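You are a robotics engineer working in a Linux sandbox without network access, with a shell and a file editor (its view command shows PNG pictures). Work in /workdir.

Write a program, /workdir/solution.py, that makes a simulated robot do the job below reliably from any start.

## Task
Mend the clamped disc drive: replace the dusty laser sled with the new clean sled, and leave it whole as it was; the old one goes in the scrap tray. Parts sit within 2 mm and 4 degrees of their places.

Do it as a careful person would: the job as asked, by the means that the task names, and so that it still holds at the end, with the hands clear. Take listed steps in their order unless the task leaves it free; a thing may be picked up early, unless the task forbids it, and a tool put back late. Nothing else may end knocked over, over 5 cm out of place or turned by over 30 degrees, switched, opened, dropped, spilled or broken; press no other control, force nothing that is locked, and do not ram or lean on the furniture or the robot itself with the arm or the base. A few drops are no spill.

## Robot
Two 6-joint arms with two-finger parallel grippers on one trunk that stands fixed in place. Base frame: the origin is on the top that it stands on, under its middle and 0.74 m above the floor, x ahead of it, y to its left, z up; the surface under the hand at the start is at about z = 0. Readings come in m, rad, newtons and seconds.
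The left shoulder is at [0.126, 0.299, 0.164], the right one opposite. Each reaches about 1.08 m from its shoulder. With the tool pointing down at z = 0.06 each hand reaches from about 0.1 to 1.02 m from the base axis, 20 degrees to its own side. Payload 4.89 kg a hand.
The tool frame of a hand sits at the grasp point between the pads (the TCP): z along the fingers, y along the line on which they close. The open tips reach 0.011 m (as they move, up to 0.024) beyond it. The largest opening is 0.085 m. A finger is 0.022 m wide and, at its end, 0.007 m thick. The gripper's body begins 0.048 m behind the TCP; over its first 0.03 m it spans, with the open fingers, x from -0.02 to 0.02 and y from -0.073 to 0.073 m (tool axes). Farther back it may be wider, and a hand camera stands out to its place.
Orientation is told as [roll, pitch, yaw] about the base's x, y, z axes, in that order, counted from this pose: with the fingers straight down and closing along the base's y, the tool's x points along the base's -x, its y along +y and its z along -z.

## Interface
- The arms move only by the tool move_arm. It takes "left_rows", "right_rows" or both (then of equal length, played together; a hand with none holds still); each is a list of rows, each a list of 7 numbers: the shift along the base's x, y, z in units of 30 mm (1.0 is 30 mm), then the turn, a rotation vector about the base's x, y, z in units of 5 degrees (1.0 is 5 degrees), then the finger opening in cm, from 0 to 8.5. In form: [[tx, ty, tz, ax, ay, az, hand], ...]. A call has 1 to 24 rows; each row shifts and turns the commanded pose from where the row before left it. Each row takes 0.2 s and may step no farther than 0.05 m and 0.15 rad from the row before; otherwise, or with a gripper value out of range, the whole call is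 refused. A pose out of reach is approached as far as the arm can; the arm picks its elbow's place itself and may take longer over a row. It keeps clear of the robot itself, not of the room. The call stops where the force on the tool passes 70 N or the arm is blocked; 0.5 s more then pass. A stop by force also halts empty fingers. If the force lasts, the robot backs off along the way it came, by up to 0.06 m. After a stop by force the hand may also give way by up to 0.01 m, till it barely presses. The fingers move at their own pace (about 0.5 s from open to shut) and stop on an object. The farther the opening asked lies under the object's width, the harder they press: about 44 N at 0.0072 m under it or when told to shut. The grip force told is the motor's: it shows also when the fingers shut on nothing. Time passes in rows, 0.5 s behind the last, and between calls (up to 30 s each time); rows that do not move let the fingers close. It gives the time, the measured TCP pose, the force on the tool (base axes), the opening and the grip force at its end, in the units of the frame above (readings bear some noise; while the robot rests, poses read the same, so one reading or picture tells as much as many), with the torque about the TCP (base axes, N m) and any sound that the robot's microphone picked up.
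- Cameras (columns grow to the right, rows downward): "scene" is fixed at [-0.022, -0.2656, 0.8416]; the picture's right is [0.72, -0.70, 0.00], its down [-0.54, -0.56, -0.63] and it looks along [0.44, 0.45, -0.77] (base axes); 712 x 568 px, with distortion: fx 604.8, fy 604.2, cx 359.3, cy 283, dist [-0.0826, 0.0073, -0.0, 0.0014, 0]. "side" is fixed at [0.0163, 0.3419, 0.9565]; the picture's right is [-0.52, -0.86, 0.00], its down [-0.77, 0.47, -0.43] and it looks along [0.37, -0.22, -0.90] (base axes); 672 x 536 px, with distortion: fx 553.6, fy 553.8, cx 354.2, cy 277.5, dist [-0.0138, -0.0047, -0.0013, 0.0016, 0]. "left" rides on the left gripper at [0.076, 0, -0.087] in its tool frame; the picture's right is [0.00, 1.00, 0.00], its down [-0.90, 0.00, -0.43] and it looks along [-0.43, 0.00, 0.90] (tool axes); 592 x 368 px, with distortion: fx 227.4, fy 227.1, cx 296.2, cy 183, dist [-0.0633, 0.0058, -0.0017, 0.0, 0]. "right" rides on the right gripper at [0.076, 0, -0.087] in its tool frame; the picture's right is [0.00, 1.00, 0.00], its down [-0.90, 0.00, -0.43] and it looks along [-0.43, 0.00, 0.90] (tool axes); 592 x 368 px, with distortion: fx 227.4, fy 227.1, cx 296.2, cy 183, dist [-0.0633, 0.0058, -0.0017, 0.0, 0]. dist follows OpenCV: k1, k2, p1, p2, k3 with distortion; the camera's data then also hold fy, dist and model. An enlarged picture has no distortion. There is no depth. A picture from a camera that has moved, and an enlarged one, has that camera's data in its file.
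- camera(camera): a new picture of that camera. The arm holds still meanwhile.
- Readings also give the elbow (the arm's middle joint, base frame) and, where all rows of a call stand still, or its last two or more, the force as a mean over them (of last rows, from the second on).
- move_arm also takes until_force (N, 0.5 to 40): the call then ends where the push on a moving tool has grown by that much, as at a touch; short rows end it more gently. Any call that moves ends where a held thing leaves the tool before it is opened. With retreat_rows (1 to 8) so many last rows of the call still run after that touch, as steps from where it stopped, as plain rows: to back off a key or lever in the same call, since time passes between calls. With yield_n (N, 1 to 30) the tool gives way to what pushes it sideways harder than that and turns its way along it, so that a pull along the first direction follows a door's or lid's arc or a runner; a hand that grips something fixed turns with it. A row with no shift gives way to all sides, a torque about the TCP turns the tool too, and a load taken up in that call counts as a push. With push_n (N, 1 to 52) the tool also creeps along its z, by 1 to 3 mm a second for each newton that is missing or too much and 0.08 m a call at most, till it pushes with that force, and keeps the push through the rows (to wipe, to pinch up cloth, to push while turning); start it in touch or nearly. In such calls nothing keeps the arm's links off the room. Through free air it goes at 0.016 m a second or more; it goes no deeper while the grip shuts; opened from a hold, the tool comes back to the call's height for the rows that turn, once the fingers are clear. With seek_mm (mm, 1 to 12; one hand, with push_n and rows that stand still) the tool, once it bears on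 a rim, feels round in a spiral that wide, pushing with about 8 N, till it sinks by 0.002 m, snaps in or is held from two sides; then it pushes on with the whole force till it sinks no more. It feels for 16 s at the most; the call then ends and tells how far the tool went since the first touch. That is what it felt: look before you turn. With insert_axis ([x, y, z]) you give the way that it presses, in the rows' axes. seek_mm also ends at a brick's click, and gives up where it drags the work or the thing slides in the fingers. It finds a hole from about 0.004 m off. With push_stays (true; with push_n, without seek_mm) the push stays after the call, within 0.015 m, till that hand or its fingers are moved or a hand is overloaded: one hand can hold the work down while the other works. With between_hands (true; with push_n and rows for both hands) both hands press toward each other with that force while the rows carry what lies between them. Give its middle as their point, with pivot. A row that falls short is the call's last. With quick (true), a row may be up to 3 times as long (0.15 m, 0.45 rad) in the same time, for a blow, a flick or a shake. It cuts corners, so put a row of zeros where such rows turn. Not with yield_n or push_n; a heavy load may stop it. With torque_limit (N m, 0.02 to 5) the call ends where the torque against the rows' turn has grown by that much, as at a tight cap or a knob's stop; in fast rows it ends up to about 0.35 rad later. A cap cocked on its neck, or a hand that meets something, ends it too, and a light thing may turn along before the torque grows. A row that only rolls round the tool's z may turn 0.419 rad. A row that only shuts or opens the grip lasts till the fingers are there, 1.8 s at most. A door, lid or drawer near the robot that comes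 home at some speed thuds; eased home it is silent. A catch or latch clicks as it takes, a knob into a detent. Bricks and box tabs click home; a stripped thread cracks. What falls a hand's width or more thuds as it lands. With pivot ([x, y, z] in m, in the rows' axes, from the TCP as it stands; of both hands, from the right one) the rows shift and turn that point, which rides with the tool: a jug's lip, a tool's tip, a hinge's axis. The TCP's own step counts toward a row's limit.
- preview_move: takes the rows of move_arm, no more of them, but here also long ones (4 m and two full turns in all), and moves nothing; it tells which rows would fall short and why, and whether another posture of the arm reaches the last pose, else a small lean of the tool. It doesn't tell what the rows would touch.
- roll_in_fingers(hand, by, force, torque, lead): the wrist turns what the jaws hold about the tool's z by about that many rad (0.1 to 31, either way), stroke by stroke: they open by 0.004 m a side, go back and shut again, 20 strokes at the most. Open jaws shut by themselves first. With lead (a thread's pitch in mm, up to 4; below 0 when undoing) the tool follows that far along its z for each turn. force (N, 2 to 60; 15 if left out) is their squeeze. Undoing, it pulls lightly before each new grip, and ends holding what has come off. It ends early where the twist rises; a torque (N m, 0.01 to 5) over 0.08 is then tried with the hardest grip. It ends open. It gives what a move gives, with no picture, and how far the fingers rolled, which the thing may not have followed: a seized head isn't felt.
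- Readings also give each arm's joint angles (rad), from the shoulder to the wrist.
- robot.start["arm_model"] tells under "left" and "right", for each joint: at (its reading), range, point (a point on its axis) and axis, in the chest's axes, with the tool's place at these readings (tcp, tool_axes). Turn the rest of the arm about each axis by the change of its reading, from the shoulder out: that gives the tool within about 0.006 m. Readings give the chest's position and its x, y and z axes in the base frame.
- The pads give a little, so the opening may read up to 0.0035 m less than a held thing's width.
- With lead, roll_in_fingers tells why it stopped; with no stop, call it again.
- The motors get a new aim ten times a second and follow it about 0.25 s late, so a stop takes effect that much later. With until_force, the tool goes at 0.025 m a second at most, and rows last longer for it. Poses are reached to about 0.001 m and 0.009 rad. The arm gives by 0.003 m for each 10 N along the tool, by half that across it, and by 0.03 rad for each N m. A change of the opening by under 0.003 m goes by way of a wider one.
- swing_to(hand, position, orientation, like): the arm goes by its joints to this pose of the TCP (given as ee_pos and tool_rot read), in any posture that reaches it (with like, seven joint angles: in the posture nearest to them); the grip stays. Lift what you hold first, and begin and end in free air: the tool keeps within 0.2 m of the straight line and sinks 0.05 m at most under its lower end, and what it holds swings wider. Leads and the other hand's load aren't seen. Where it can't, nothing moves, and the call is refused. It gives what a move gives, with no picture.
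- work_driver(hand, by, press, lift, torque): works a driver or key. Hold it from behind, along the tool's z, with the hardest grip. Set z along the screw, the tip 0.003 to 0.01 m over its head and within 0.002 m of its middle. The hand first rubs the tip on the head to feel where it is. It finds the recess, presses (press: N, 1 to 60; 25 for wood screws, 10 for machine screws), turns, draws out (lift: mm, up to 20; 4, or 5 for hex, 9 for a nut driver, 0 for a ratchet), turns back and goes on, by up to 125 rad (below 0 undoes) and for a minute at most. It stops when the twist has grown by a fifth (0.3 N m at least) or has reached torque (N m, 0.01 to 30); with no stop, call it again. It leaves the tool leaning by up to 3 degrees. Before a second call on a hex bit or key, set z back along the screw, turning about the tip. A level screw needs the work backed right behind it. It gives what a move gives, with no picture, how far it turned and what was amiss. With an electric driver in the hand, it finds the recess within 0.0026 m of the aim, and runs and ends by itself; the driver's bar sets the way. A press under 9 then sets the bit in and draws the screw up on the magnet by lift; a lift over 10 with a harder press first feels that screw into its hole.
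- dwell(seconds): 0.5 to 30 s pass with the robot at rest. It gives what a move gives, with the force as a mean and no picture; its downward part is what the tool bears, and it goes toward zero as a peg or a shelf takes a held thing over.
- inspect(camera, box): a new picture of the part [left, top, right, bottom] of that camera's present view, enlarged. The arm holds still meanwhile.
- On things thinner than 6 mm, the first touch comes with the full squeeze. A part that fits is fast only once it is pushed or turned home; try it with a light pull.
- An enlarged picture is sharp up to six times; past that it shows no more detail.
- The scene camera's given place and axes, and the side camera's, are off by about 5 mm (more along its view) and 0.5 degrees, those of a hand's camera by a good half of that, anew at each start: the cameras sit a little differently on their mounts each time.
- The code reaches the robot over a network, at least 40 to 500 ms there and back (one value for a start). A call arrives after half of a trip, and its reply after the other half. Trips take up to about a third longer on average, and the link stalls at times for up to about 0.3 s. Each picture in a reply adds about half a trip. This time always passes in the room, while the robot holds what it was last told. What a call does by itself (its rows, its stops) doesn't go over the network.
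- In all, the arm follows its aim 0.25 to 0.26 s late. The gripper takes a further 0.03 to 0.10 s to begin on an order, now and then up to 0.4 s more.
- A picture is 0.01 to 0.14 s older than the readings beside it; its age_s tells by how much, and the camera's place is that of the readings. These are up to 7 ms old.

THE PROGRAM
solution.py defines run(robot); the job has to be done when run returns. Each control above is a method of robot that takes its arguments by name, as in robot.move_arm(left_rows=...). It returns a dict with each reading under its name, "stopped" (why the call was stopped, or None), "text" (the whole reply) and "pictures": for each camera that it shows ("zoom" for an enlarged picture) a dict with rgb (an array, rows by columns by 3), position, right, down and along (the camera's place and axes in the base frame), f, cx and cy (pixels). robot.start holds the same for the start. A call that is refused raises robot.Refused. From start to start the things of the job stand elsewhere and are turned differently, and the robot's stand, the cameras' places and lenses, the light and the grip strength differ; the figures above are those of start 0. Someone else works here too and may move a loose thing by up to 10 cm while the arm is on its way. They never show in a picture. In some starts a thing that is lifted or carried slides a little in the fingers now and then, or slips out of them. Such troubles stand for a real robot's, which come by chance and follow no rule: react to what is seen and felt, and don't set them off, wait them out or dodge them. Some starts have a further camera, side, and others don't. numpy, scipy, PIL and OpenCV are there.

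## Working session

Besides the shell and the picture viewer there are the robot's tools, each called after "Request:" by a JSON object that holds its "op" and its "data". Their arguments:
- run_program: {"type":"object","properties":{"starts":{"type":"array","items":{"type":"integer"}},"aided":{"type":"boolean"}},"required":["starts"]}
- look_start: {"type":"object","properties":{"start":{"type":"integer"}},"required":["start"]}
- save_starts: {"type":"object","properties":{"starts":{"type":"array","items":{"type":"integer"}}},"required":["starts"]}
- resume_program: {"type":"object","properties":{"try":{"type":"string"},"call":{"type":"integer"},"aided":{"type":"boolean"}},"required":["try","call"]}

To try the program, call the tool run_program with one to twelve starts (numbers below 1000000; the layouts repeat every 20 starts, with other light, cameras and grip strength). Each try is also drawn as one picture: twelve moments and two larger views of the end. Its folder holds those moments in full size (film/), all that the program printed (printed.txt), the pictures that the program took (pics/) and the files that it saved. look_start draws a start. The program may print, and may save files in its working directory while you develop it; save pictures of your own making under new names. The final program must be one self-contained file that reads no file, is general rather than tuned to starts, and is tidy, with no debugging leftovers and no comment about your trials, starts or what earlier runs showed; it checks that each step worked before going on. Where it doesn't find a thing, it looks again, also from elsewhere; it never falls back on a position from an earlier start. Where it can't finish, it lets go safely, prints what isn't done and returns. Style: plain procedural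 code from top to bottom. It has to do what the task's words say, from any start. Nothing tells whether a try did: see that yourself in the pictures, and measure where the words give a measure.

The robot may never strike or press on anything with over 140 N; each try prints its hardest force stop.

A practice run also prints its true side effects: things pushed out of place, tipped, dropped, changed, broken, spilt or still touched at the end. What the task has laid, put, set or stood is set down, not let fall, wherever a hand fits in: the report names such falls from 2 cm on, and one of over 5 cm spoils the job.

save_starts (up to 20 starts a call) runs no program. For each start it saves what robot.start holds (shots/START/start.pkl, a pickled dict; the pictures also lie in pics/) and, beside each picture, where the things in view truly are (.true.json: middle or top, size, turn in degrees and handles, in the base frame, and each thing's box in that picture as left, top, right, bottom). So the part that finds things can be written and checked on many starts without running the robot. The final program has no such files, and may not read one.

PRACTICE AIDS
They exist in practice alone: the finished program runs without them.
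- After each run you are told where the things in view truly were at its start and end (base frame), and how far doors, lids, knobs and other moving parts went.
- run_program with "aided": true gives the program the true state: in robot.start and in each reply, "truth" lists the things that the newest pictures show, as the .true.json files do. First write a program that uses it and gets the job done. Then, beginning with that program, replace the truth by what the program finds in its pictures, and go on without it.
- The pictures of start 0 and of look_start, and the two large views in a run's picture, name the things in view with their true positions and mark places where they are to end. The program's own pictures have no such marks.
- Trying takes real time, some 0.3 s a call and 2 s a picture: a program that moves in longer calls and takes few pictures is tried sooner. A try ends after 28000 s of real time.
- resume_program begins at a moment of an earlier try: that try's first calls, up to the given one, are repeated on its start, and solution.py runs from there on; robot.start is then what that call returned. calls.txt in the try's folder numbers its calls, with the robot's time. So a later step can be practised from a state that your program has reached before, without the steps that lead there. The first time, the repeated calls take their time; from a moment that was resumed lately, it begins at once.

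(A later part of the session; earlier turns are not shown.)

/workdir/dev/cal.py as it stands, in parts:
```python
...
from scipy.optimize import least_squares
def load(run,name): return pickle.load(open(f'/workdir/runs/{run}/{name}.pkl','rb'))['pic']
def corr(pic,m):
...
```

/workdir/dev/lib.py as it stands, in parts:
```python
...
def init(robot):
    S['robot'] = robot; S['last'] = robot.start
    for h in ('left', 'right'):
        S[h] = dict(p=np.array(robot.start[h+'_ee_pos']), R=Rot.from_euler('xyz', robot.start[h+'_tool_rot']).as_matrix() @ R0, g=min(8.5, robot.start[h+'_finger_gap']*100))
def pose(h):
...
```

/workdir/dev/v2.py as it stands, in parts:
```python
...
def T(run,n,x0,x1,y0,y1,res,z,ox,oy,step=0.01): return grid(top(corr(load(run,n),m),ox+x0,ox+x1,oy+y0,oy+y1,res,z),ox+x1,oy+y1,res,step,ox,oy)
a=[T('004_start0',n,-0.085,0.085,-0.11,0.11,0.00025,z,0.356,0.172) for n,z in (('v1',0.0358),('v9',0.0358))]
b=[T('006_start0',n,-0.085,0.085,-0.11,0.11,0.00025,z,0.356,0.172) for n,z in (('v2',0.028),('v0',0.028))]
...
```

View /tmp/m.png

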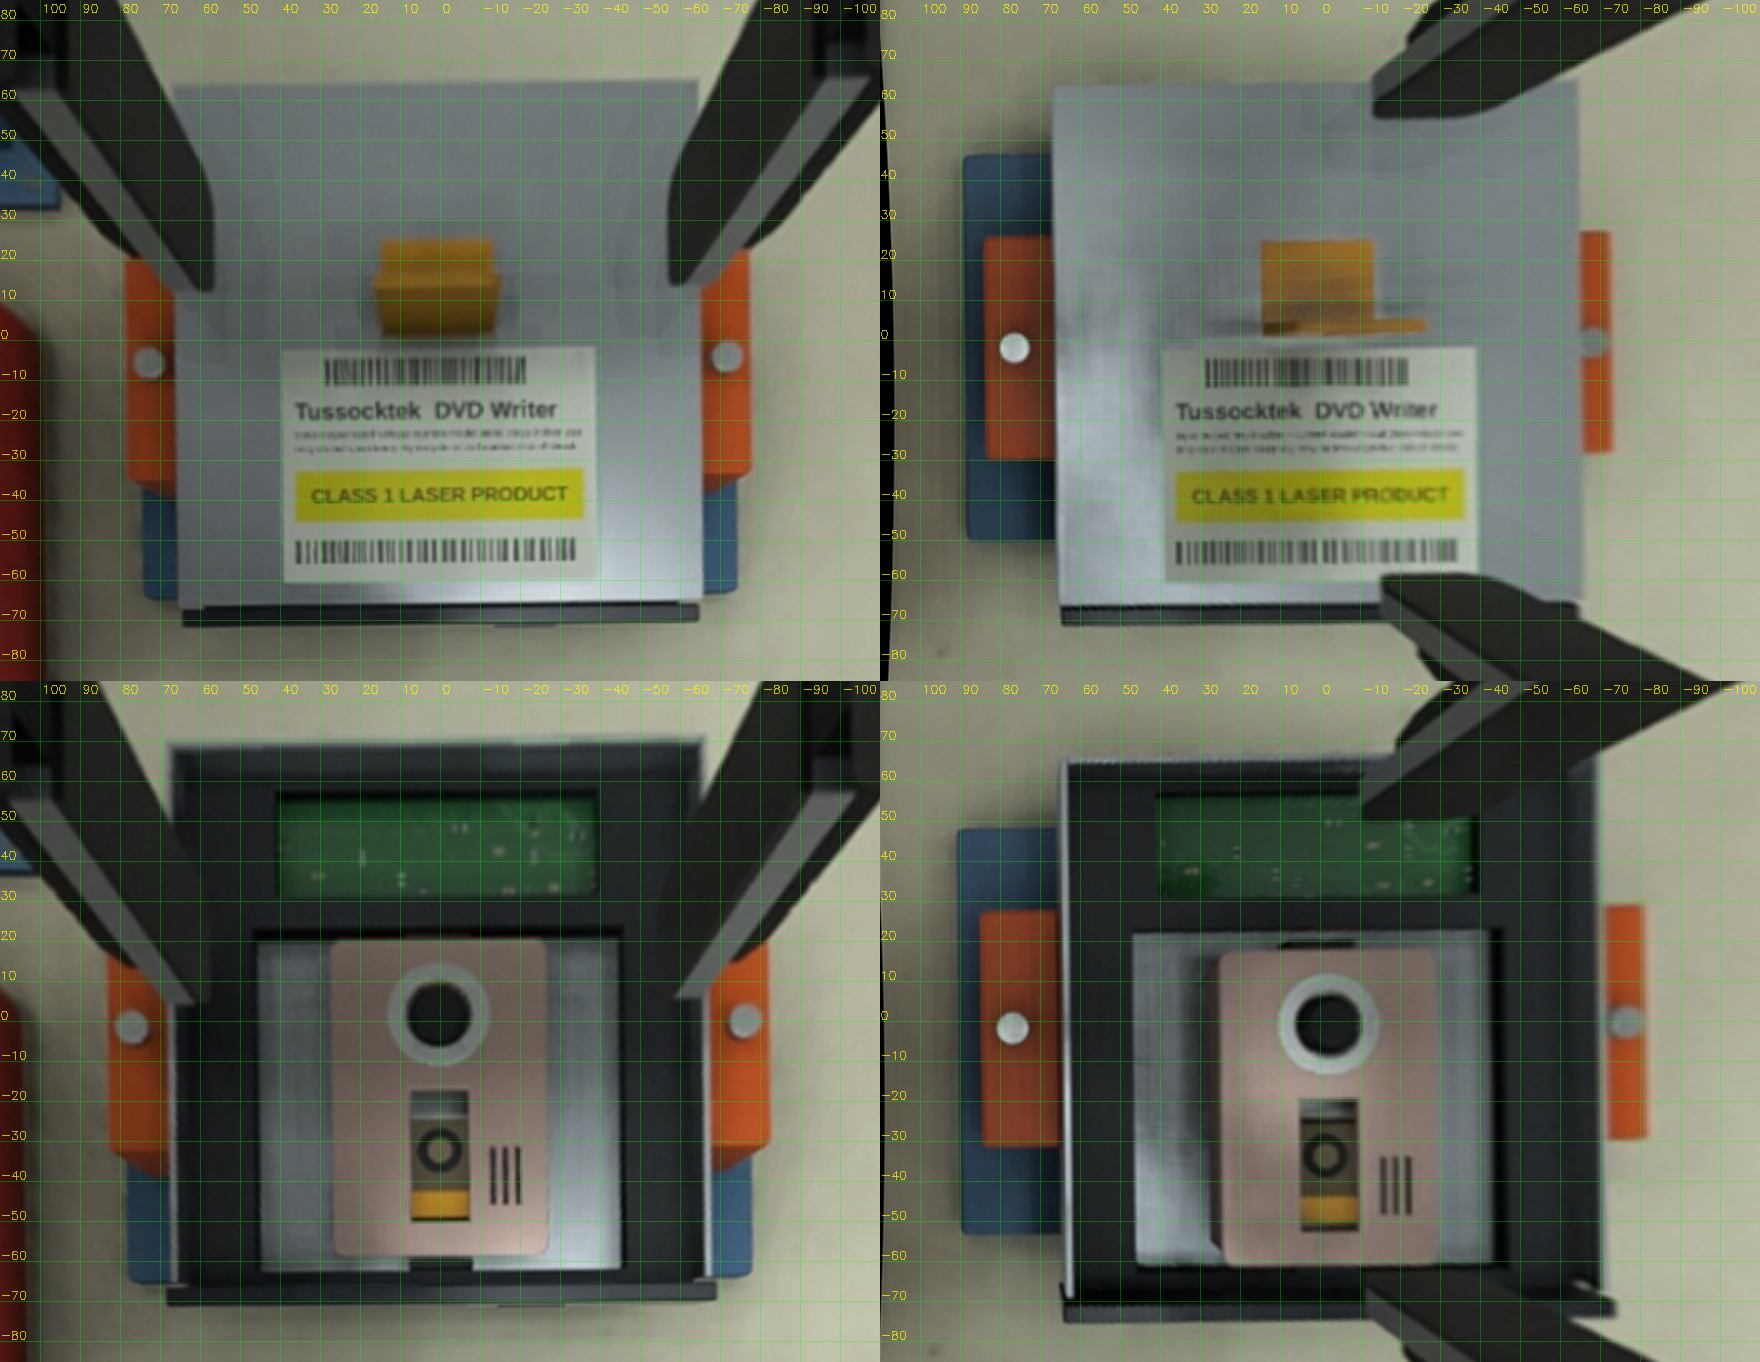

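View /tmp/m2.png

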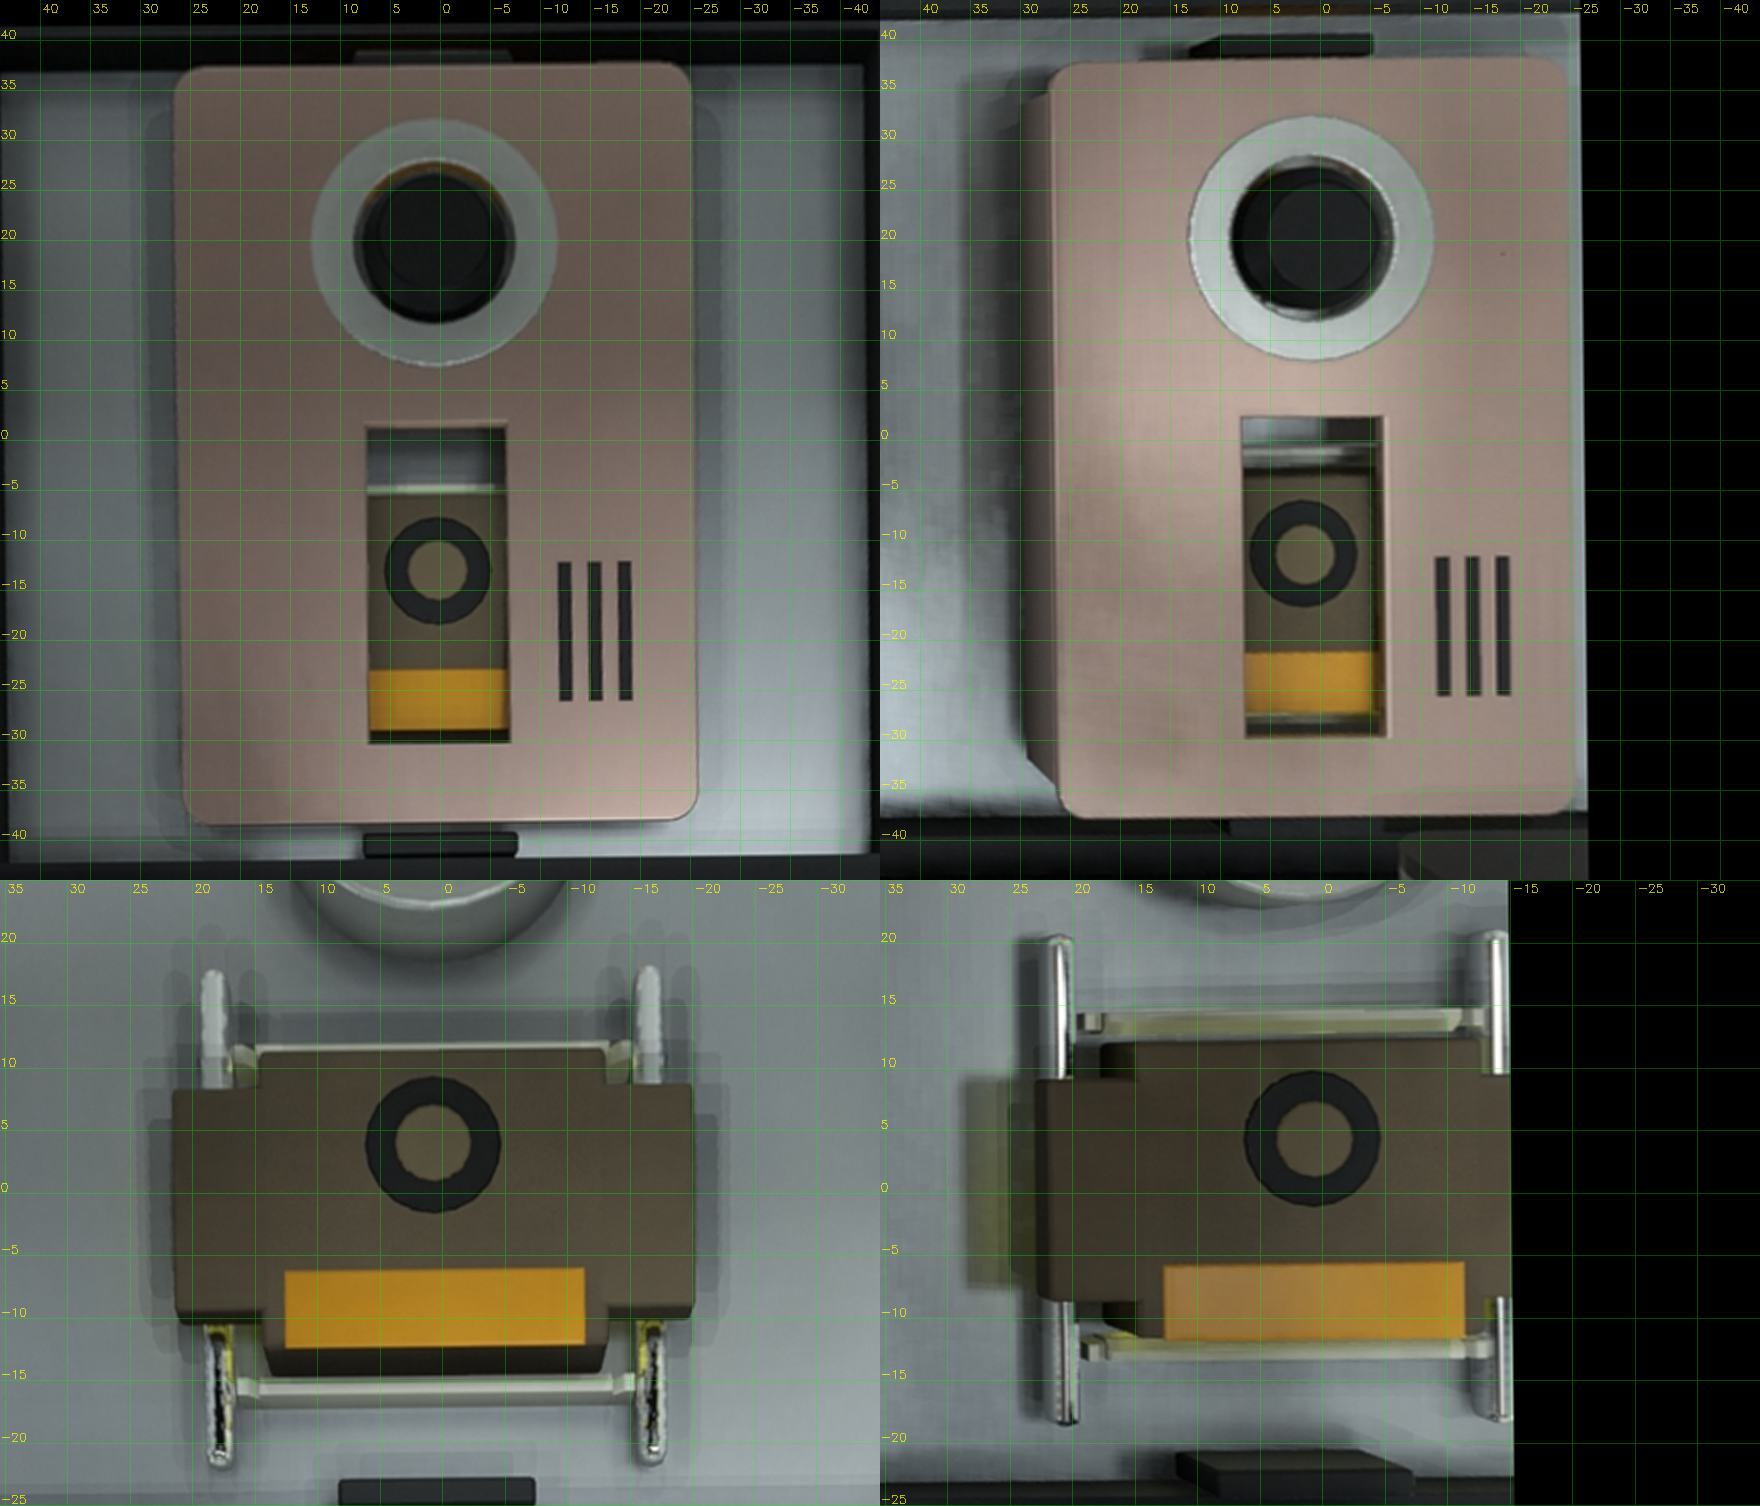

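```bash
mkdir -p /workdir/src; cd /workdir; cat > src/a_head.py <<'E'
import cv2
import numpy as np
from scipy.optimize import least_squares
from scipy.spatial.transform import Rotation

MM = 0.001
E
cat > src/b_geom.py <<'E'


# ---------------------------------------------------------------- poses (4 x 4 matrices)

def frame(x=0.0, y=0.0, z=0.0, yaw=0.0):
    """A level pose; the yaw is in degrees."""
    pose = np.eye(4)
    pose[:3, :3] = Rotation.from_euler("z", yaw, degrees=True).as_matrix()
    pose[:3, 3] = x, y, z
    return pose


def nudge(step):
    """The pose made of a shift and a rotation vector."""
    pose = np.eye(4)
    pose[:3, :3] = Rotation.from_rotvec(step[3:]).as_matrix()
    pose[:3, 3] = step[:3]
    return pose


def carry(pose, points):
    return np.asarray(points) @ pose[:3, :3].T + pose[:3, 3]


def yaw_of(pose):
    return np.degrees(np.arctan2(pose[1, 0], pose[0, 0]))


def tilt_of(pose):
    return np.degrees(np.arccos(np.clip(pose[2, 2], -1, 1)))


def apart(one, other):
    """The distance (m) and the angle (degrees) between two poses."""
    turn = Rotation.from_matrix(one[:3, :3].T @ other[:3, :3]).magnitude()
    return np.linalg.norm(one[:3, 3] - other[:3, 3]), np.degrees(turn)
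E
cat > src/c_model.py <<'E'


# ---------------------------------------------------------------- what the things look like
# A mark is a point on an edge: place (3), outward normal (3), tint (3) and kind (1).
# The tint is the colour by which the inside exceeds the outside; ANY takes any contrast.
# Sizes are in mm, in the thing's own frame: origin in the middle of its top face, x toward
# the back of the drive.

ANY, DARK = (0, 0, 0), (-0.58, -0.58, -0.58)
AMBER, YELLOW = (0.7, 0.0, -0.7), (0.4, 0.4, -0.8)
COPPER, GREY, BLUE = (0.8, -0.5, -0.3), (-0.8, 0.5, 0.3), (-0.7, 0.0, 0.7)
PRINTED, RIM, FOOT = 0, 1, -1  # a rim shows if its wall faces away from the camera, a foot if toward it


def line(start, end, tint, kind=PRINTED, z=0.0, spacing=2.0):
    """Marks along a straight edge that has the inside on its left."""
    start, end = np.array(start, float), np.array(end, float)
    length = np.linalg.norm(end - start)
    way = (end - start) / length
    margin = min(1.0 + spacing / 2, length / 4)
    steps = np.linspace(margin, length - margin, max(2, round(length / spacing)))
    return [[*(start + s * way) * MM, z * MM, way[1], -way[0], 0, *tint, kind] for s in steps]


def polygon(corners, *style, **more):
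    return [mark for a, b in zip(corners, corners[1:] + corners[:1]) for mark in line(a, b, *style, **more)]


def box(x0, x1, y0, y1):
    return [(x0, y0), (x1, y0), (x1, y1), (x0, y1)]


def circle(x, y, radius, tint, count):
    angles = np.arange(count) * 2 * np.pi / count
    return [[(x + radius * c) * MM, (y + radius * s) * MM, 0, c, s, 0, *tint, PRINTED]
            for c, s in zip(np.cos(angles), np.sin(angles))]
E
cat > src/d_see.py <<'E'


# ---------------------------------------------------------------- cameras and edge fitting

def tip_depth(gap):
    """How far the fingertips reach beyond the TCP at an opening."""
    return np.interp(gap / MM, [0, 10, 20, 30, 40, 50, 60, 70, 85],
                     [24.0, 24.2, 24.1, 23.5, 22.4, 20.9, 18.9, 16.0, 10.8]) * MM


def project(view, points, mount=None):
    """Pixels of points of the base frame, and their depths."""
    camera = view["camera"] @ (state["mount"] if mount is None else mount)
    local = (np.asarray(points) - camera[:3, 3]) @ camera[:3, :3]
    depth = np.maximum(local[..., 2], 1e-3)
    x, y = np.clip(local[..., 0] / depth, -2, 2), np.clip(local[..., 1] / depth, -2, 2)
    k1, k2, p1, p2, k3 = view["dist"]
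    r2 = x * x + y * y
    bend = 1 + r2 * (k1 + r2 * (k2 + r2 * k3))
    u = x * bend + 2 * p1 * x * y + p2 * (r2 + 2 * x * x)
    v = y * bend + p1 * (r2 + 2 * y * y) + 2 * p2 * x * y
    return np.stack([view["f"] * u + view["cx"], view["fy"] * v + view["cy"]], -1), depth


def eye(view):
    return (view["camera"] @ state["mount"])[:3, 3]


def make_view(picture, tool, gap):
    """A picture with its camera, and a mask of the pixels that the gripper leaves free."""
    axes = np.stack([picture["right"], picture["down"], picture["along"]], 1)
    camera = np.eye(4)
    camera[:3, :3], camera[:3, 3] = Rotation.from_matrix(axes).as_matrix(), picture["position"]
    view = dict(rgb=np.float32(picture["rgb"]), camera=camera, f=picture["f"],
                fy=picture.get("fy", picture["f"]), cx=picture["cx"], cy=picture["cy"],
                dist=picture.get("dist", np.zeros(5)))
    free = np.ones(view["rgb"].shape[:2], np.uint8)
    half, tip = gap / 2, tip_depth(gap)
    pad = [(x, y, z) for x in (-0.012, 0.012) for y, z in
           ((half - 0.001, tip + 0.001), (half + 0.009, tip + 0.001), (half - 0.001, tip - 0.045), (half + 0.017, tip - 0.035))]
    links = [(x, y, z) for x in (-0.02, 0.02) for y, z in
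             ((half + 0.001, tip - 0.034), (half + 0.036, tip - 0.034), (0.078, -0.055), (0.004, -0.06))]
    palm = [(x, y, z) for x in (-0.02, 0.024) for y in (0, 0.05) for z in (-0.047, -0.07)]
    for solid in (pad, links, palm):
        for side in (1, -1):
            pixels = project(view, carry(tool, np.multiply(solid, (1, side, 1))))[0]
            cv2.fillConvexPoly(free, cv2.convexHull(np.int32(np.round(pixels))), 0)
    view["free"] = free
    return view


def sample(image, pixels):
    pixels = np.float32(pixels)
    return cv2.remap(image, pixels[..., 0], pixels[..., 1], cv2.INTER_LINEAR)


def contrast_profiles(view, marks, pose, reach):
    """For the marks in sight: the contrast across each, out to `reach` (m) on both sides."""
    places, normals = carry(pose, marks[:, :3]), marks[:, 3:6] @ pose[:3, :3].T
    pixels, depth = project(view, places)
    along = project(view, places + MM * np.cross(pose[:3, 2], normals))[0] - pixels
    along /= np.linalg.norm(along, axis=1, keepdims=True) + 1e-9
    across = along[:, ::-1] * (1, -1)
    scale = np.sum((project(view, places + MM * normals)[0] - pixels) * across, 1) / MM
    across, scale = across * np.sign(scale)[:, None], np.abs(scale)
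    toward = eye(view) - places
    facing = np.sum(toward * normals, 1) / np.linalg.norm(toward, axis=1)
    shown = (facing * marks[:, 9] < 0.02) & (toward @ pose[:3, 2] > 0.02) & (depth > 0.03)
    for side in (-3, 3):
        shown &= sample(view["free"], (pixels + side * across)[None])[0] > 0
    if shown.sum() < 12:
        return None
    marks, pixels, along, across, scale = (a[shown] for a in (marks, pixels, along, across, scale))
    count = int(2 * max(1.5, reach * np.median(scale))) + 1
    offsets = np.arange(-count - 5, count + 6) / 2
    width = np.clip(0.5 * MM * np.median(scale), 0.7, 3.0)
    grid = pixels[:, None] + offsets[None, :, None] * across[:, None]
    colours = np.mean([sample(view["rgb"], grid + k * width * along[:, None]) for k in (-1, -0.5, 0, 0.5, 1)], 0)
    weights = np.array([1, 3, 6, 8, 6, 0, -6, -8, -6, -3, -1]) / 24
    step = sum(w * colours[:, k:k + 2 * count + 1] for k, w in enumerate(weights))
    tinted = np.einsum("nkc,nc->nk", step, marks[:, 6:9])
    contrast = np.where(marks[:, 6:9].any(1)[:, None], tinted, np.linalg.norm(step, axis=2) / np.sqrt(3))
    return dict(marks=marks, pixels=pixels, across=across, scale=scale, offsets=offsets[5:-5], contrast=contrast)


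def match_edges(view, marks, pose, reach):
    """The marks in sight, each with the pixel where its edge shows and whether it shows at all."""
    seen = contrast_profiles(view, marks, pose, reach)
    if seen is None:
        return None
    contrast, offsets = seen["contrast"], seen["offsets"]
    inner = contrast[:, 1:-1]
    peaks = (inner >= contrast[:, :-2]) & (inner > contrast[:, 2:])
    best = np.argmax(inner * peaks * (1 - 0.5 * (offsets[1:-1] / offsets[-1]) ** 2), 1)
    rows = np.arange(len(best))
    before, top, after = (contrast[rows, best + k] for k in range(3))
    offset = offsets[best + 1] + 0.25 * (before - after) / np.minimum(before - 2 * top + after, -1e-6)
    seen["found"] = peaks[rows, best] & (top > 4)
    seen["offset"] = np.where(seen["found"], offset, 0)
    seen["edges"] = seen["pixels"] + seen["offset"][:, None] * seen["across"]
    seen["noise"] = np.hypot(0.15 + 2 / np.maximum(top, 1), 0.06 * MM * seen["scale"])
    return seen


def slide_into_place(view, marks, pose, reach, turn):
    """The pose, slid and turned in its own plane to where its marks meet the most contrast."""
    radius = np.linalg.norm(marks[:, :2], axis=1).max()
    seen = contrast_profiles(view, marks, pose, reach + np.radians(turn) * radius)
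    if seen is None:
        return pose
    shifts, turns = np.linspace(-reach, reach, 15), np.radians(np.linspace(-turn, turn, 11))
    steps = np.stack(np.meshgrid(shifts, shifts, turns), -1).reshape(-1, 3)
    x, y, _, nx, ny = seen["marks"][:, :5].T
    moved = steps @ (np.stack([nx, ny, x * ny - y * nx]) * seen["scale"])
    last = len(seen["offsets"]) - 1
    columns = np.clip(np.round(2 * moved + last / 2), 0, last).astype(int)
    spread = int(reach / 7 * np.median(seen["scale"])) * 2 + 1
    gain = cv2.dilate(np.float32(np.tanh(np.maximum(seen["contrast"], 0) / 20)), np.ones((1, spread)))
    gain *= np.where(seen["marks"][:, 6:9].any(1), 1.0, 0.5)[:, None]
    dx, dy, dturn = steps[np.argmax(gain[np.arange(len(x)), columns].sum(1))]
    return pose @ nudge([dx, dy, 0, 0, 0, dturn])


FREE = np.array([0.05, 0.05, 0.03, 0.2, 0.2, 0.5])  # how far a fit may stray: shift (m), turn (rad)
FLAT = FREE * (1, 1, 0, 0, 0, 1)
MOUNT_PLAY = np.array([0.004, 0.004, 0.004, 0.008, 0.008, 0.008])


def fit(views, marks, pose, play, reaches=(2 * MM, MM, 0.6 * MM), calibrate=False):
    """Fit a thing's pose, and on request the camera's mount, to the edges in the views.

    Returns the pose and the share of the marks in sight that lie on an edge.
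    """
    first, strayed = pose, np.zeros(12 if calibrate else 6)
    if calibrate:
        play = np.r_[play, MOUNT_PLAY]
    for reach in reaches:
        matches = [(view, match_edges(view, marks, pose, reach)) for view in views]
        matches = [(view, seen) for view, seen in matches if seen is not None and seen["found"].sum() >= 8]
        if not matches:
            return pose, 0.0

        def misses(values):
            step = values * play
            trial, mount = first @ nudge(step[:6]), nudge(step[6:]) if calibrate else None
            parts = [values]
            for view, seen in matches:
                pixels = project(view, carry(trial, seen["marks"][:, :3]), mount)[0]
                miss = np.sum((pixels - seen["edges"]) * seen["across"], 1) / seen["noise"]
                parts.append(miss[seen["found"]])
            return np.concatenate(parts)

        softness = max(1.0, reach / (0.6 * MM))
        strayed = least_squares(misses, strayed, loss="cauchy", f_scale=softness, max_nfev=25).x
        pose = first @ nudge((strayed * play)[:6])
        if calibrate:
            state["mount"] = nudge((strayed * play)[6:])
    matches = [match_edges(view, marks, pose, 0.6 * MM) for view in views]
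    hits = [seen["found"] & (np.abs(seen["offset"]) < 0.4 + 0.15 * MM * seen["scale"]) for seen in matches if seen]
    return pose, np.concatenate(hits).mean() if hits else 0.0
E
cat > dev/vis.py <<'E'
import pickle,sys,glob
for f in ('a_head','b_geom','c_model','d_see'): exec(open(f'/workdir/src/{f}.py').read())
state={'mount':np.eye(4)}
DOWN=np.diag([-1.,1,-1,1])
def loadv(run,name,h='left'):
    d=pickle.load(open(f'/workdir/runs/{run}/{name}.pkl','rb')); r=d['read']
    T=np.eye(4); T[:3,:3]=Rotation.from_euler('xyz',r[h+'_tool_rot']).as_matrix(); T=T@DOWN; T[:3,3]=r[h+'_ee_pos']
    v=make_view(d['pic'],T,r[h+'_finger_gap']); v['tool']=T; v['truth']=d['truth']; v['name']=name
    return v
def overlay(v,marks,pose,sc=2,reach=0.6e-3):
    im=np.uint8(v['rgb'][:,:,::-1]).copy()
    c,_=cv2.findContours(v['free'],cv2.RETR_LIST,cv2.CHAIN_APPROX_NONE); cv2.drawContours(im,c,-1,(255,0,255),1)
    im=cv2.resize(im,None,fx=sc,fy=sc,interpolation=cv2.INTER_CUBIC)
    s=match_edges(v,marks,pose,reach) if marks is not None else None
    if s:
        ok=s['found']&(np.abs(s['offset'])<0.4+0.15e-3*s['scale'])
        for p,o in zip(s['pixels'],ok): cv2.circle(im,tuple(np.int32(np.round((p+.5)*sc-.5))),1,(0,255,0) if o else (0,0,255),-1)
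    return im
def tile(ims,cols,out='/tmp/m.png'):
    H=max(i.shape[0] for i in ims);W=max(i.shape[1] for i in ims); rows=(len(ims)+cols-1)//cols
    M=np.zeros((rows*H,cols*W,3),np.uint8)
    for k,i in enumerate(ims): M[k//cols*H:k//cols*H+i.shape[0],k%cols*W:k%cols*W+i.shape[1]]=i
    cv2.imwrite(out,M)
def ps(p): 
    e=Rotation.from_matrix(p[:3,:3]).as_euler('xyz',degrees=True)
    return '%.2f %.2f %.2f | %.2f %.2f %.2f'%(*(p[:3,3]*1e3),*e)
def report(views,groups,poses):
    # per edge: offset along normal and in z that fit best
    for name,m in groups.items():
        m=np.array(m)
        keys=[tuple(np.round(r[3:5],3)) + (round(float(r[:2]@r[3:5])*1e3,2),) for r in m]
        sets=[np.arange(len(m))] if len(set(keys))>14 else [np.array([i for i,k in enumerate(keys) if k==u]) for u in dict.fromkeys(keys)]
        for idx in sets:
            out=[]
            for v,pose in zip(views,poses):
                s=match_edges(v,m[np.resize(idx,max(60,len(idx)))],pose,0.9e-3)
                if s is None or s['found'].mean()<0.5: out.append('   .  '); continue
                out.append('%6.2f'%np.median((s['offset']/s['scale']*1e3)[s['found']]))
            print('%-8s'%name,'%-22s'%(str(tuple(float(x) for x in keys[idx[0]])) if len(sets)>1 else ''),''.join(out))
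E
cat > dev/t1.py <<'E'
from vis import *
import time
g=dict(outline=polygon(box(-65,65,-66,66),ANY,RIM,spacing=4),label=polygon(box(-60.5,-2,-39,39),ANY,spacing=4),stripe=polygon(box(-45,-32.5,-36,36),YELLOW,spacing=2),
 foot=line((25,-14),(25,14),AMBER)+line((25,14),(12,14),AMBER)+line((12,-14),(25,-14),AMBER))
marks=np.array(sum(g.values(),[]))
V=[loadv('004_start0','v%d'%k) for k in range(11)]
t=time.time()
pose,q=fit(V,marks,frame(0.356,0.172,0.0362),FLAT+np.array([0,0,0.01,0,0,0]),(3e-3,2e-3,1e-3,.6e-3,.6e-3),True)
print(ps(pose),q,ps(state['mount']),time.time()-t)
report(V,g,[pose]*11)
tile([overlay(V[k],marks,pose,1.5) for k in (1,3,5,10)],2)
np.save('m0.npy',state['mount'])
E
cd dev; python t1.py
```

```text
Traceback (most recent call last):
  File "/workdir/dev/t1.py", line 6, in <module>
    V=[loadv('004_start0','v%d'%k) for k in range(11)]
       ~~~~~^^^^^^^^^^^^^^^^^^^^^^
  File "/workdir/dev/vis.py", line 7, in loadv
    T=np.eye(4); T[:3,:3]=Rotation.from_euler('xyz',r[h+'_tool_rot']).as_matrix(); T=T@DOWN; T[:3,3]=r[h+'_ee_pos']
                                                    ~^^^^^^^^^^^^^^^
KeyError: 'left_tool_rot'
```

View /tmp/m.png

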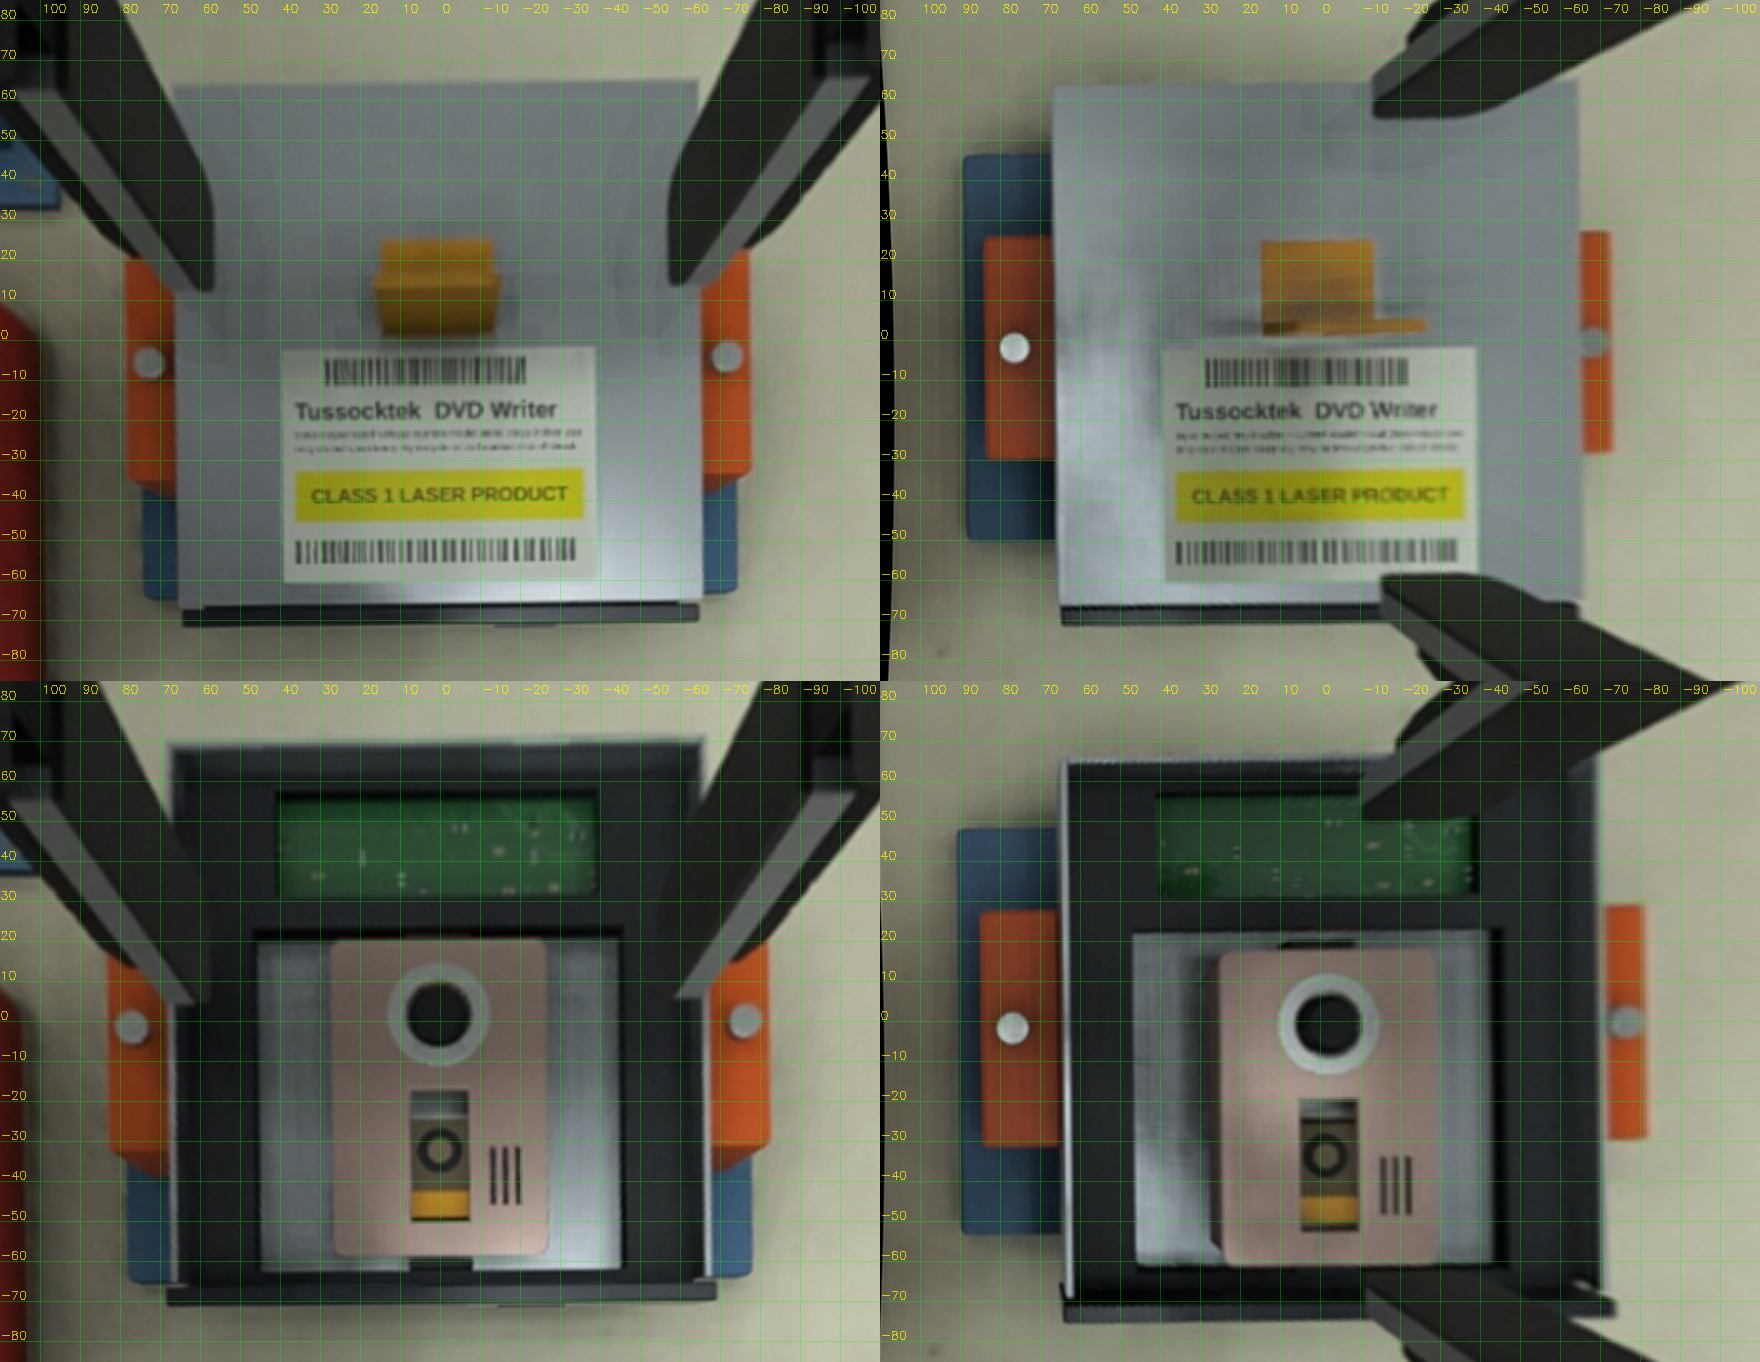

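```bash
cd /workdir/dev; python - <<'E'
s=open('vis.py').read()
a=s.index("def loadv"); b=s.index("def overlay")
s=s[:a]+'''def loadv(run,name,gap=0.085):
    d=pickle.load(open(f'/workdir/runs/{run}/{name}.pkl','rb')); p=d['pic']
    C=np.eye(4); C[:3,:3]=Rotation.from_matrix(np.stack([p['right'],p['down'],p['along']],1)).as_matrix(); C[:3,3]=p['position']
    M=np.eye(4); M[:3,:3]=Rotation.from_matrix(np.array([[0,1,0],[-.903,0,-.4296],[-.4296,0,.903]]).T).as_matrix(); M[:3,3]=0.0761,0,-0.0865
    T=d.get('tool',C@np.linalg.inv(M))
    v=make_view(p,T,d.get('gap',gap)); v['tool']=T; v['truth']=d['truth']; v['name']=name
    return v
'''+s[b:]
open('vis.py','w').write(s)
E
python t1.py; python -c "
import pickle;print(pickle.load(open('/workdir/runs/004_start0/v0.pkl','rb'))['read'].keys())"
```

```text
355.93 172.72 35.57 | 0.00 0.00 0.14 0.8464063012799475 0.20 0.19 1.59 | -0.23 0.32 -0.12 0.40276432037353516
outline  (0.0, -1.0, 66.0)       -0.24  0.04   .     .   -0.18  0.04 -0.17 -0.33 -0.07  0.28 -0.50
outline  (1.0, -0.0, 65.0)       -0.12 -0.11 -0.73 -0.01 -0.08 -0.25 -0.18 -0.18 -0.41 -0.17 -0.51
outline  (0.0, 1.0, 66.0)        -0.10 -0.13 -0.38 -0.06 -0.08 -0.03  0.04  0.10   .     .     .  
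outline  (-1.0, -0.0, 65.0)        .     .    0.80  0.58  0.70   .    0.66  0.60  0.36  0.70  0.75
label    (0.0, -1.0, 39.0)        0.18  0.45  0.33  0.39  0.20  0.38  0.20  0.21  0.37  0.73  1.54
label    (1.0, -0.0, -2.0)        0.33  0.14  0.14  0.21  0.30 -0.07  0.17  0.11   .   -0.01  0.05
label    (0.0, 1.0, 39.0)         0.34  0.23  0.33  0.31  0.37  0.42  0.24  0.37  0.05  0.01  0.30
label    (-1.0, -0.0, 60.5)      -0.09 -0.14 -0.01 -0.13 -0.14  0.21 -0.06 -0.24 -0.37 -0.00  0.08
stripe   (0.0, -1.0, 36.0)       -0.05  0.18 -0.13  0.12 -0.01  0.14 -0.05 -0.14 -0.18  0.45  0.84
stripe   (1.0, -0.0, -32.5)       0.07  0.07 -0.02  0.16  0.11 -0.15  0.06  0.20  0.22 -0.03 -0.10
stripe   (0.0, 1.0, 36.0)        -0.00 -0.08 -0.29  0.21 -0.02  0.05  0.06  0.10 -0.10 -0.12 -0.47
stripe   (-1.0, -0.0, 45.0)       0.03  0.06  0.06 -0.06 -0.04  0.31  0.04 -0.00 -0.25  0.14  0.10
foot     (1.0, -0.0, 25.0)        0.13  0.33 -0.10  0.30  0.04 -0.00  0.00  0.14  0.20  0.02 -0.02
foot     (0.0, 1.0, 14.0)        -0.01 -0.16 -0.15 -0.20  0.00  0.05 -0.02  0.13  0.03 -0.13  0.05
foot     (0.0, -1.0, 14.0)       -0.02  0.22  0.12  0.20 -0.09  0.07 -0.03 -0.06 -0.10  0.30  0.27
dict_keys(['stopped', 'text', 'taken', 'truth'])
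```

```bash
cd /workdir/dev; cat > t1.py <<'E'
from vis import *
import time
g=dict(outline=polygon(box(-65.6,64.8,-65.9,65.9),ANY,RIM,spacing=4),label=polygon(box(-60.4,-1.85,-39.3,39.3),ANY,spacing=4),stripe=polygon(box(-45.05,-32.45,-36,36),YELLOW,spacing=2),
 foot=line((25.1,-14),(25.1,14),AMBER)+line((25,14),(12,14),AMBER)+line((12,-14),(25,-14),AMBER))
marks=np.array(sum(g.values(),[]))
V=[loadv('004_start0','v%d'%k) for k in range(11)]
t=time.time()
pose,q=fit(V,marks,frame(0.356,0.172,0.0362),FLAT+np.array([0,0,0.01,0,0,0]),(3e-3,2e-3,1e-3,.6e-3,.6e-3),True)
print(ps(pose),q,ps(state['mount']),time.time()-t)
P=[]
for v in V:
    p,q=fit([v],marks,pose,FLAT); p6,q6=fit([v],marks,pose,FREE); P.append(p6)
    print(v['name'],ps(p),'%.2f'%q,'   ',ps(p6),'%.2f'%q6, '  tool',ps(v['tool']@DOWN))
report(V,g,P)
tile([overlay(V[k],marks,pose,1.5) for k in (1,3,9,10)],2)
np.save('m0.npy',state['mount'])
E
python t1.py
```

```text
355.94 172.71 35.74 | 0.00 0.00 0.29 0.9464926590538336 0.12 0.36 1.48 | -0.20 0.34 -0.26 0.3483917713165283
v0 355.96 172.74 35.74 | 0.00 0.00 0.30 0.97     356.00 172.76 35.58 | -0.07 -0.11 0.28 0.97   tool 356.59 171.25 140.18 | -0.20 -0.06 -0.03
v1 355.98 172.63 35.74 | 0.00 0.00 0.29 0.98     355.96 172.62 35.81 | 0.04 -0.01 0.31 0.98   tool 355.98 171.96 77.67 | -0.20 -0.05 -0.03
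v2 355.88 172.64 35.74 | 0.00 0.00 0.27 0.95     355.84 172.83 35.15 | 0.24 0.44 0.29 0.97   tool 355.62 171.92 139.11 | 0.30 -0.08 89.79
v3 356.04 172.64 35.74 | 0.00 0.00 0.28 0.98     356.08 172.61 35.75 | 0.09 0.17 0.30 0.99   tool 355.84 172.27 78.84 | -0.17 -0.18 89.80
v4 356.00 172.74 35.74 | 0.00 0.00 0.29 0.96     356.00 172.77 35.70 | -0.09 -0.00 0.28 0.96   tool 355.43 172.91 139.25 | 0.20 0.04 45.34
v5 355.70 172.64 35.74 | 0.00 0.00 0.21 0.96     355.66 172.60 35.99 | 0.01 0.04 0.22 0.98   tool 355.68 173.84 80.72 | -0.07 0.14 44.84
v6 355.90 172.77 35.74 | 0.00 0.00 0.26 0.96     355.90 172.77 35.83 | 0.12 0.08 0.26 0.96   tool 356.31 171.52 137.15 | 0.27 -0.26 -45.07
v7 356.03 172.87 35.74 | 0.00 0.00 0.32 0.98     356.03 172.86 35.75 | 0.04 0.12 0.31 0.98   tool 355.28 173.15 79.07 | -0.12 -0.05 -45.06
v8 356.12 172.73 35.74 | 0.00 0.00 0.25 0.85     356.06 172.46 35.06 | -0.17 0.33 0.21 0.89   tool 357.14 172.48 137.91 | 0.07 -0.08 -89.83
v9 355.87 172.40 35.74 | 0.00 0.00 0.29 0.96     355.88 172.46 35.73 | -0.13 0.09 0.30 0.96   tool 354.68 170.86 77.99 | -0.22 0.24 -89.84
v10 355.81 172.76 35.74 | 0.00 0.00 0.20 0.96     355.87 172.56 35.56 | 0.04 0.28 0.15 0.98   tool 357.44 241.08 100.09 | -0.00 -35.35 -90.08
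outline  (0.0, -1.0, 65.9)       -0.04  0.01   .     .   -0.01 -0.01  0.03 -0.04  0.07 -0.05 -0.45
outline  (1.0, -0.0, 64.8)       -0.02 -0.05 -0.04  0.12  0.06 -0.01 -0.00 -0.01 -0.03  0.13  0.03
outline  (0.0, 1.0, 65.9)         0.01  0.02  0.00 -0.03 -0.01 -0.03  0.04  0.04   .     .     .  
outline  (-1.0, -0.0, 65.6)        .     .    0.08  0.01  0.15  0.25  0.02  0.04  0.03  0.01 -0.02
label    (0.0, -1.0, 39.3)       -0.02  0.01  0.03 -0.05 -0.03 -0.01 -0.05 -0.00  0.02  0.04  1.14
label    (1.0, -0.0, -1.85)       0.17 -0.05  0.11 -0.08  0.11 -0.03  0.02 -0.12   .   -0.11 -0.04
label    (0.0, 1.0, 39.3)         0.03  0.02 -0.01 -0.03  0.04  0.01 -0.12 -0.04 -0.16 -0.07  0.15
label    (-1.0, -0.0, 60.4)       0.04 -0.04 -0.00  0.02  0.00  0.01  0.00 -0.06 -0.13 -0.01  0.03
stripe   (0.0, -1.0, 36.0)        0.05  0.03 -0.12 -0.01  0.05  0.06  0.00 -0.05 -0.18  0.08  0.66
stripe   (1.0, -0.0, -32.45)      0.01  0.01 -0.01 -0.02  0.01  0.05  0.02  0.08 -0.02  0.00 -0.07
stripe   (0.0, 1.0, 36.0)        -0.01  0.02 -0.36  0.14 -0.07 -0.06 -0.01 -0.01 -0.00  0.10 -0.30
stripe   (-1.0, -0.0, 45.05)      0.01  0.02 -0.05 -0.02 -0.05  0.00 -0.01  0.01 -0.06  0.01 -0.04
foot     (1.0, -0.0, 25.1)        0.00  0.15  0.02  0.05 -0.11  0.03 -0.14 -0.02  0.05 -0.00  0.03
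foot     (0.0, 1.0, 14.0)        -0.07 -0.07  0.04 -0.07 -0.05  0.07 -0.06 -0.03  0.05  0.08 -0.03
foot     (0.0, -1.0, 14.0)        0.05  0.10 -0.01  0.04 -0.02 -0.02  0.01  0.10 -0.04  0.04  0.40
```

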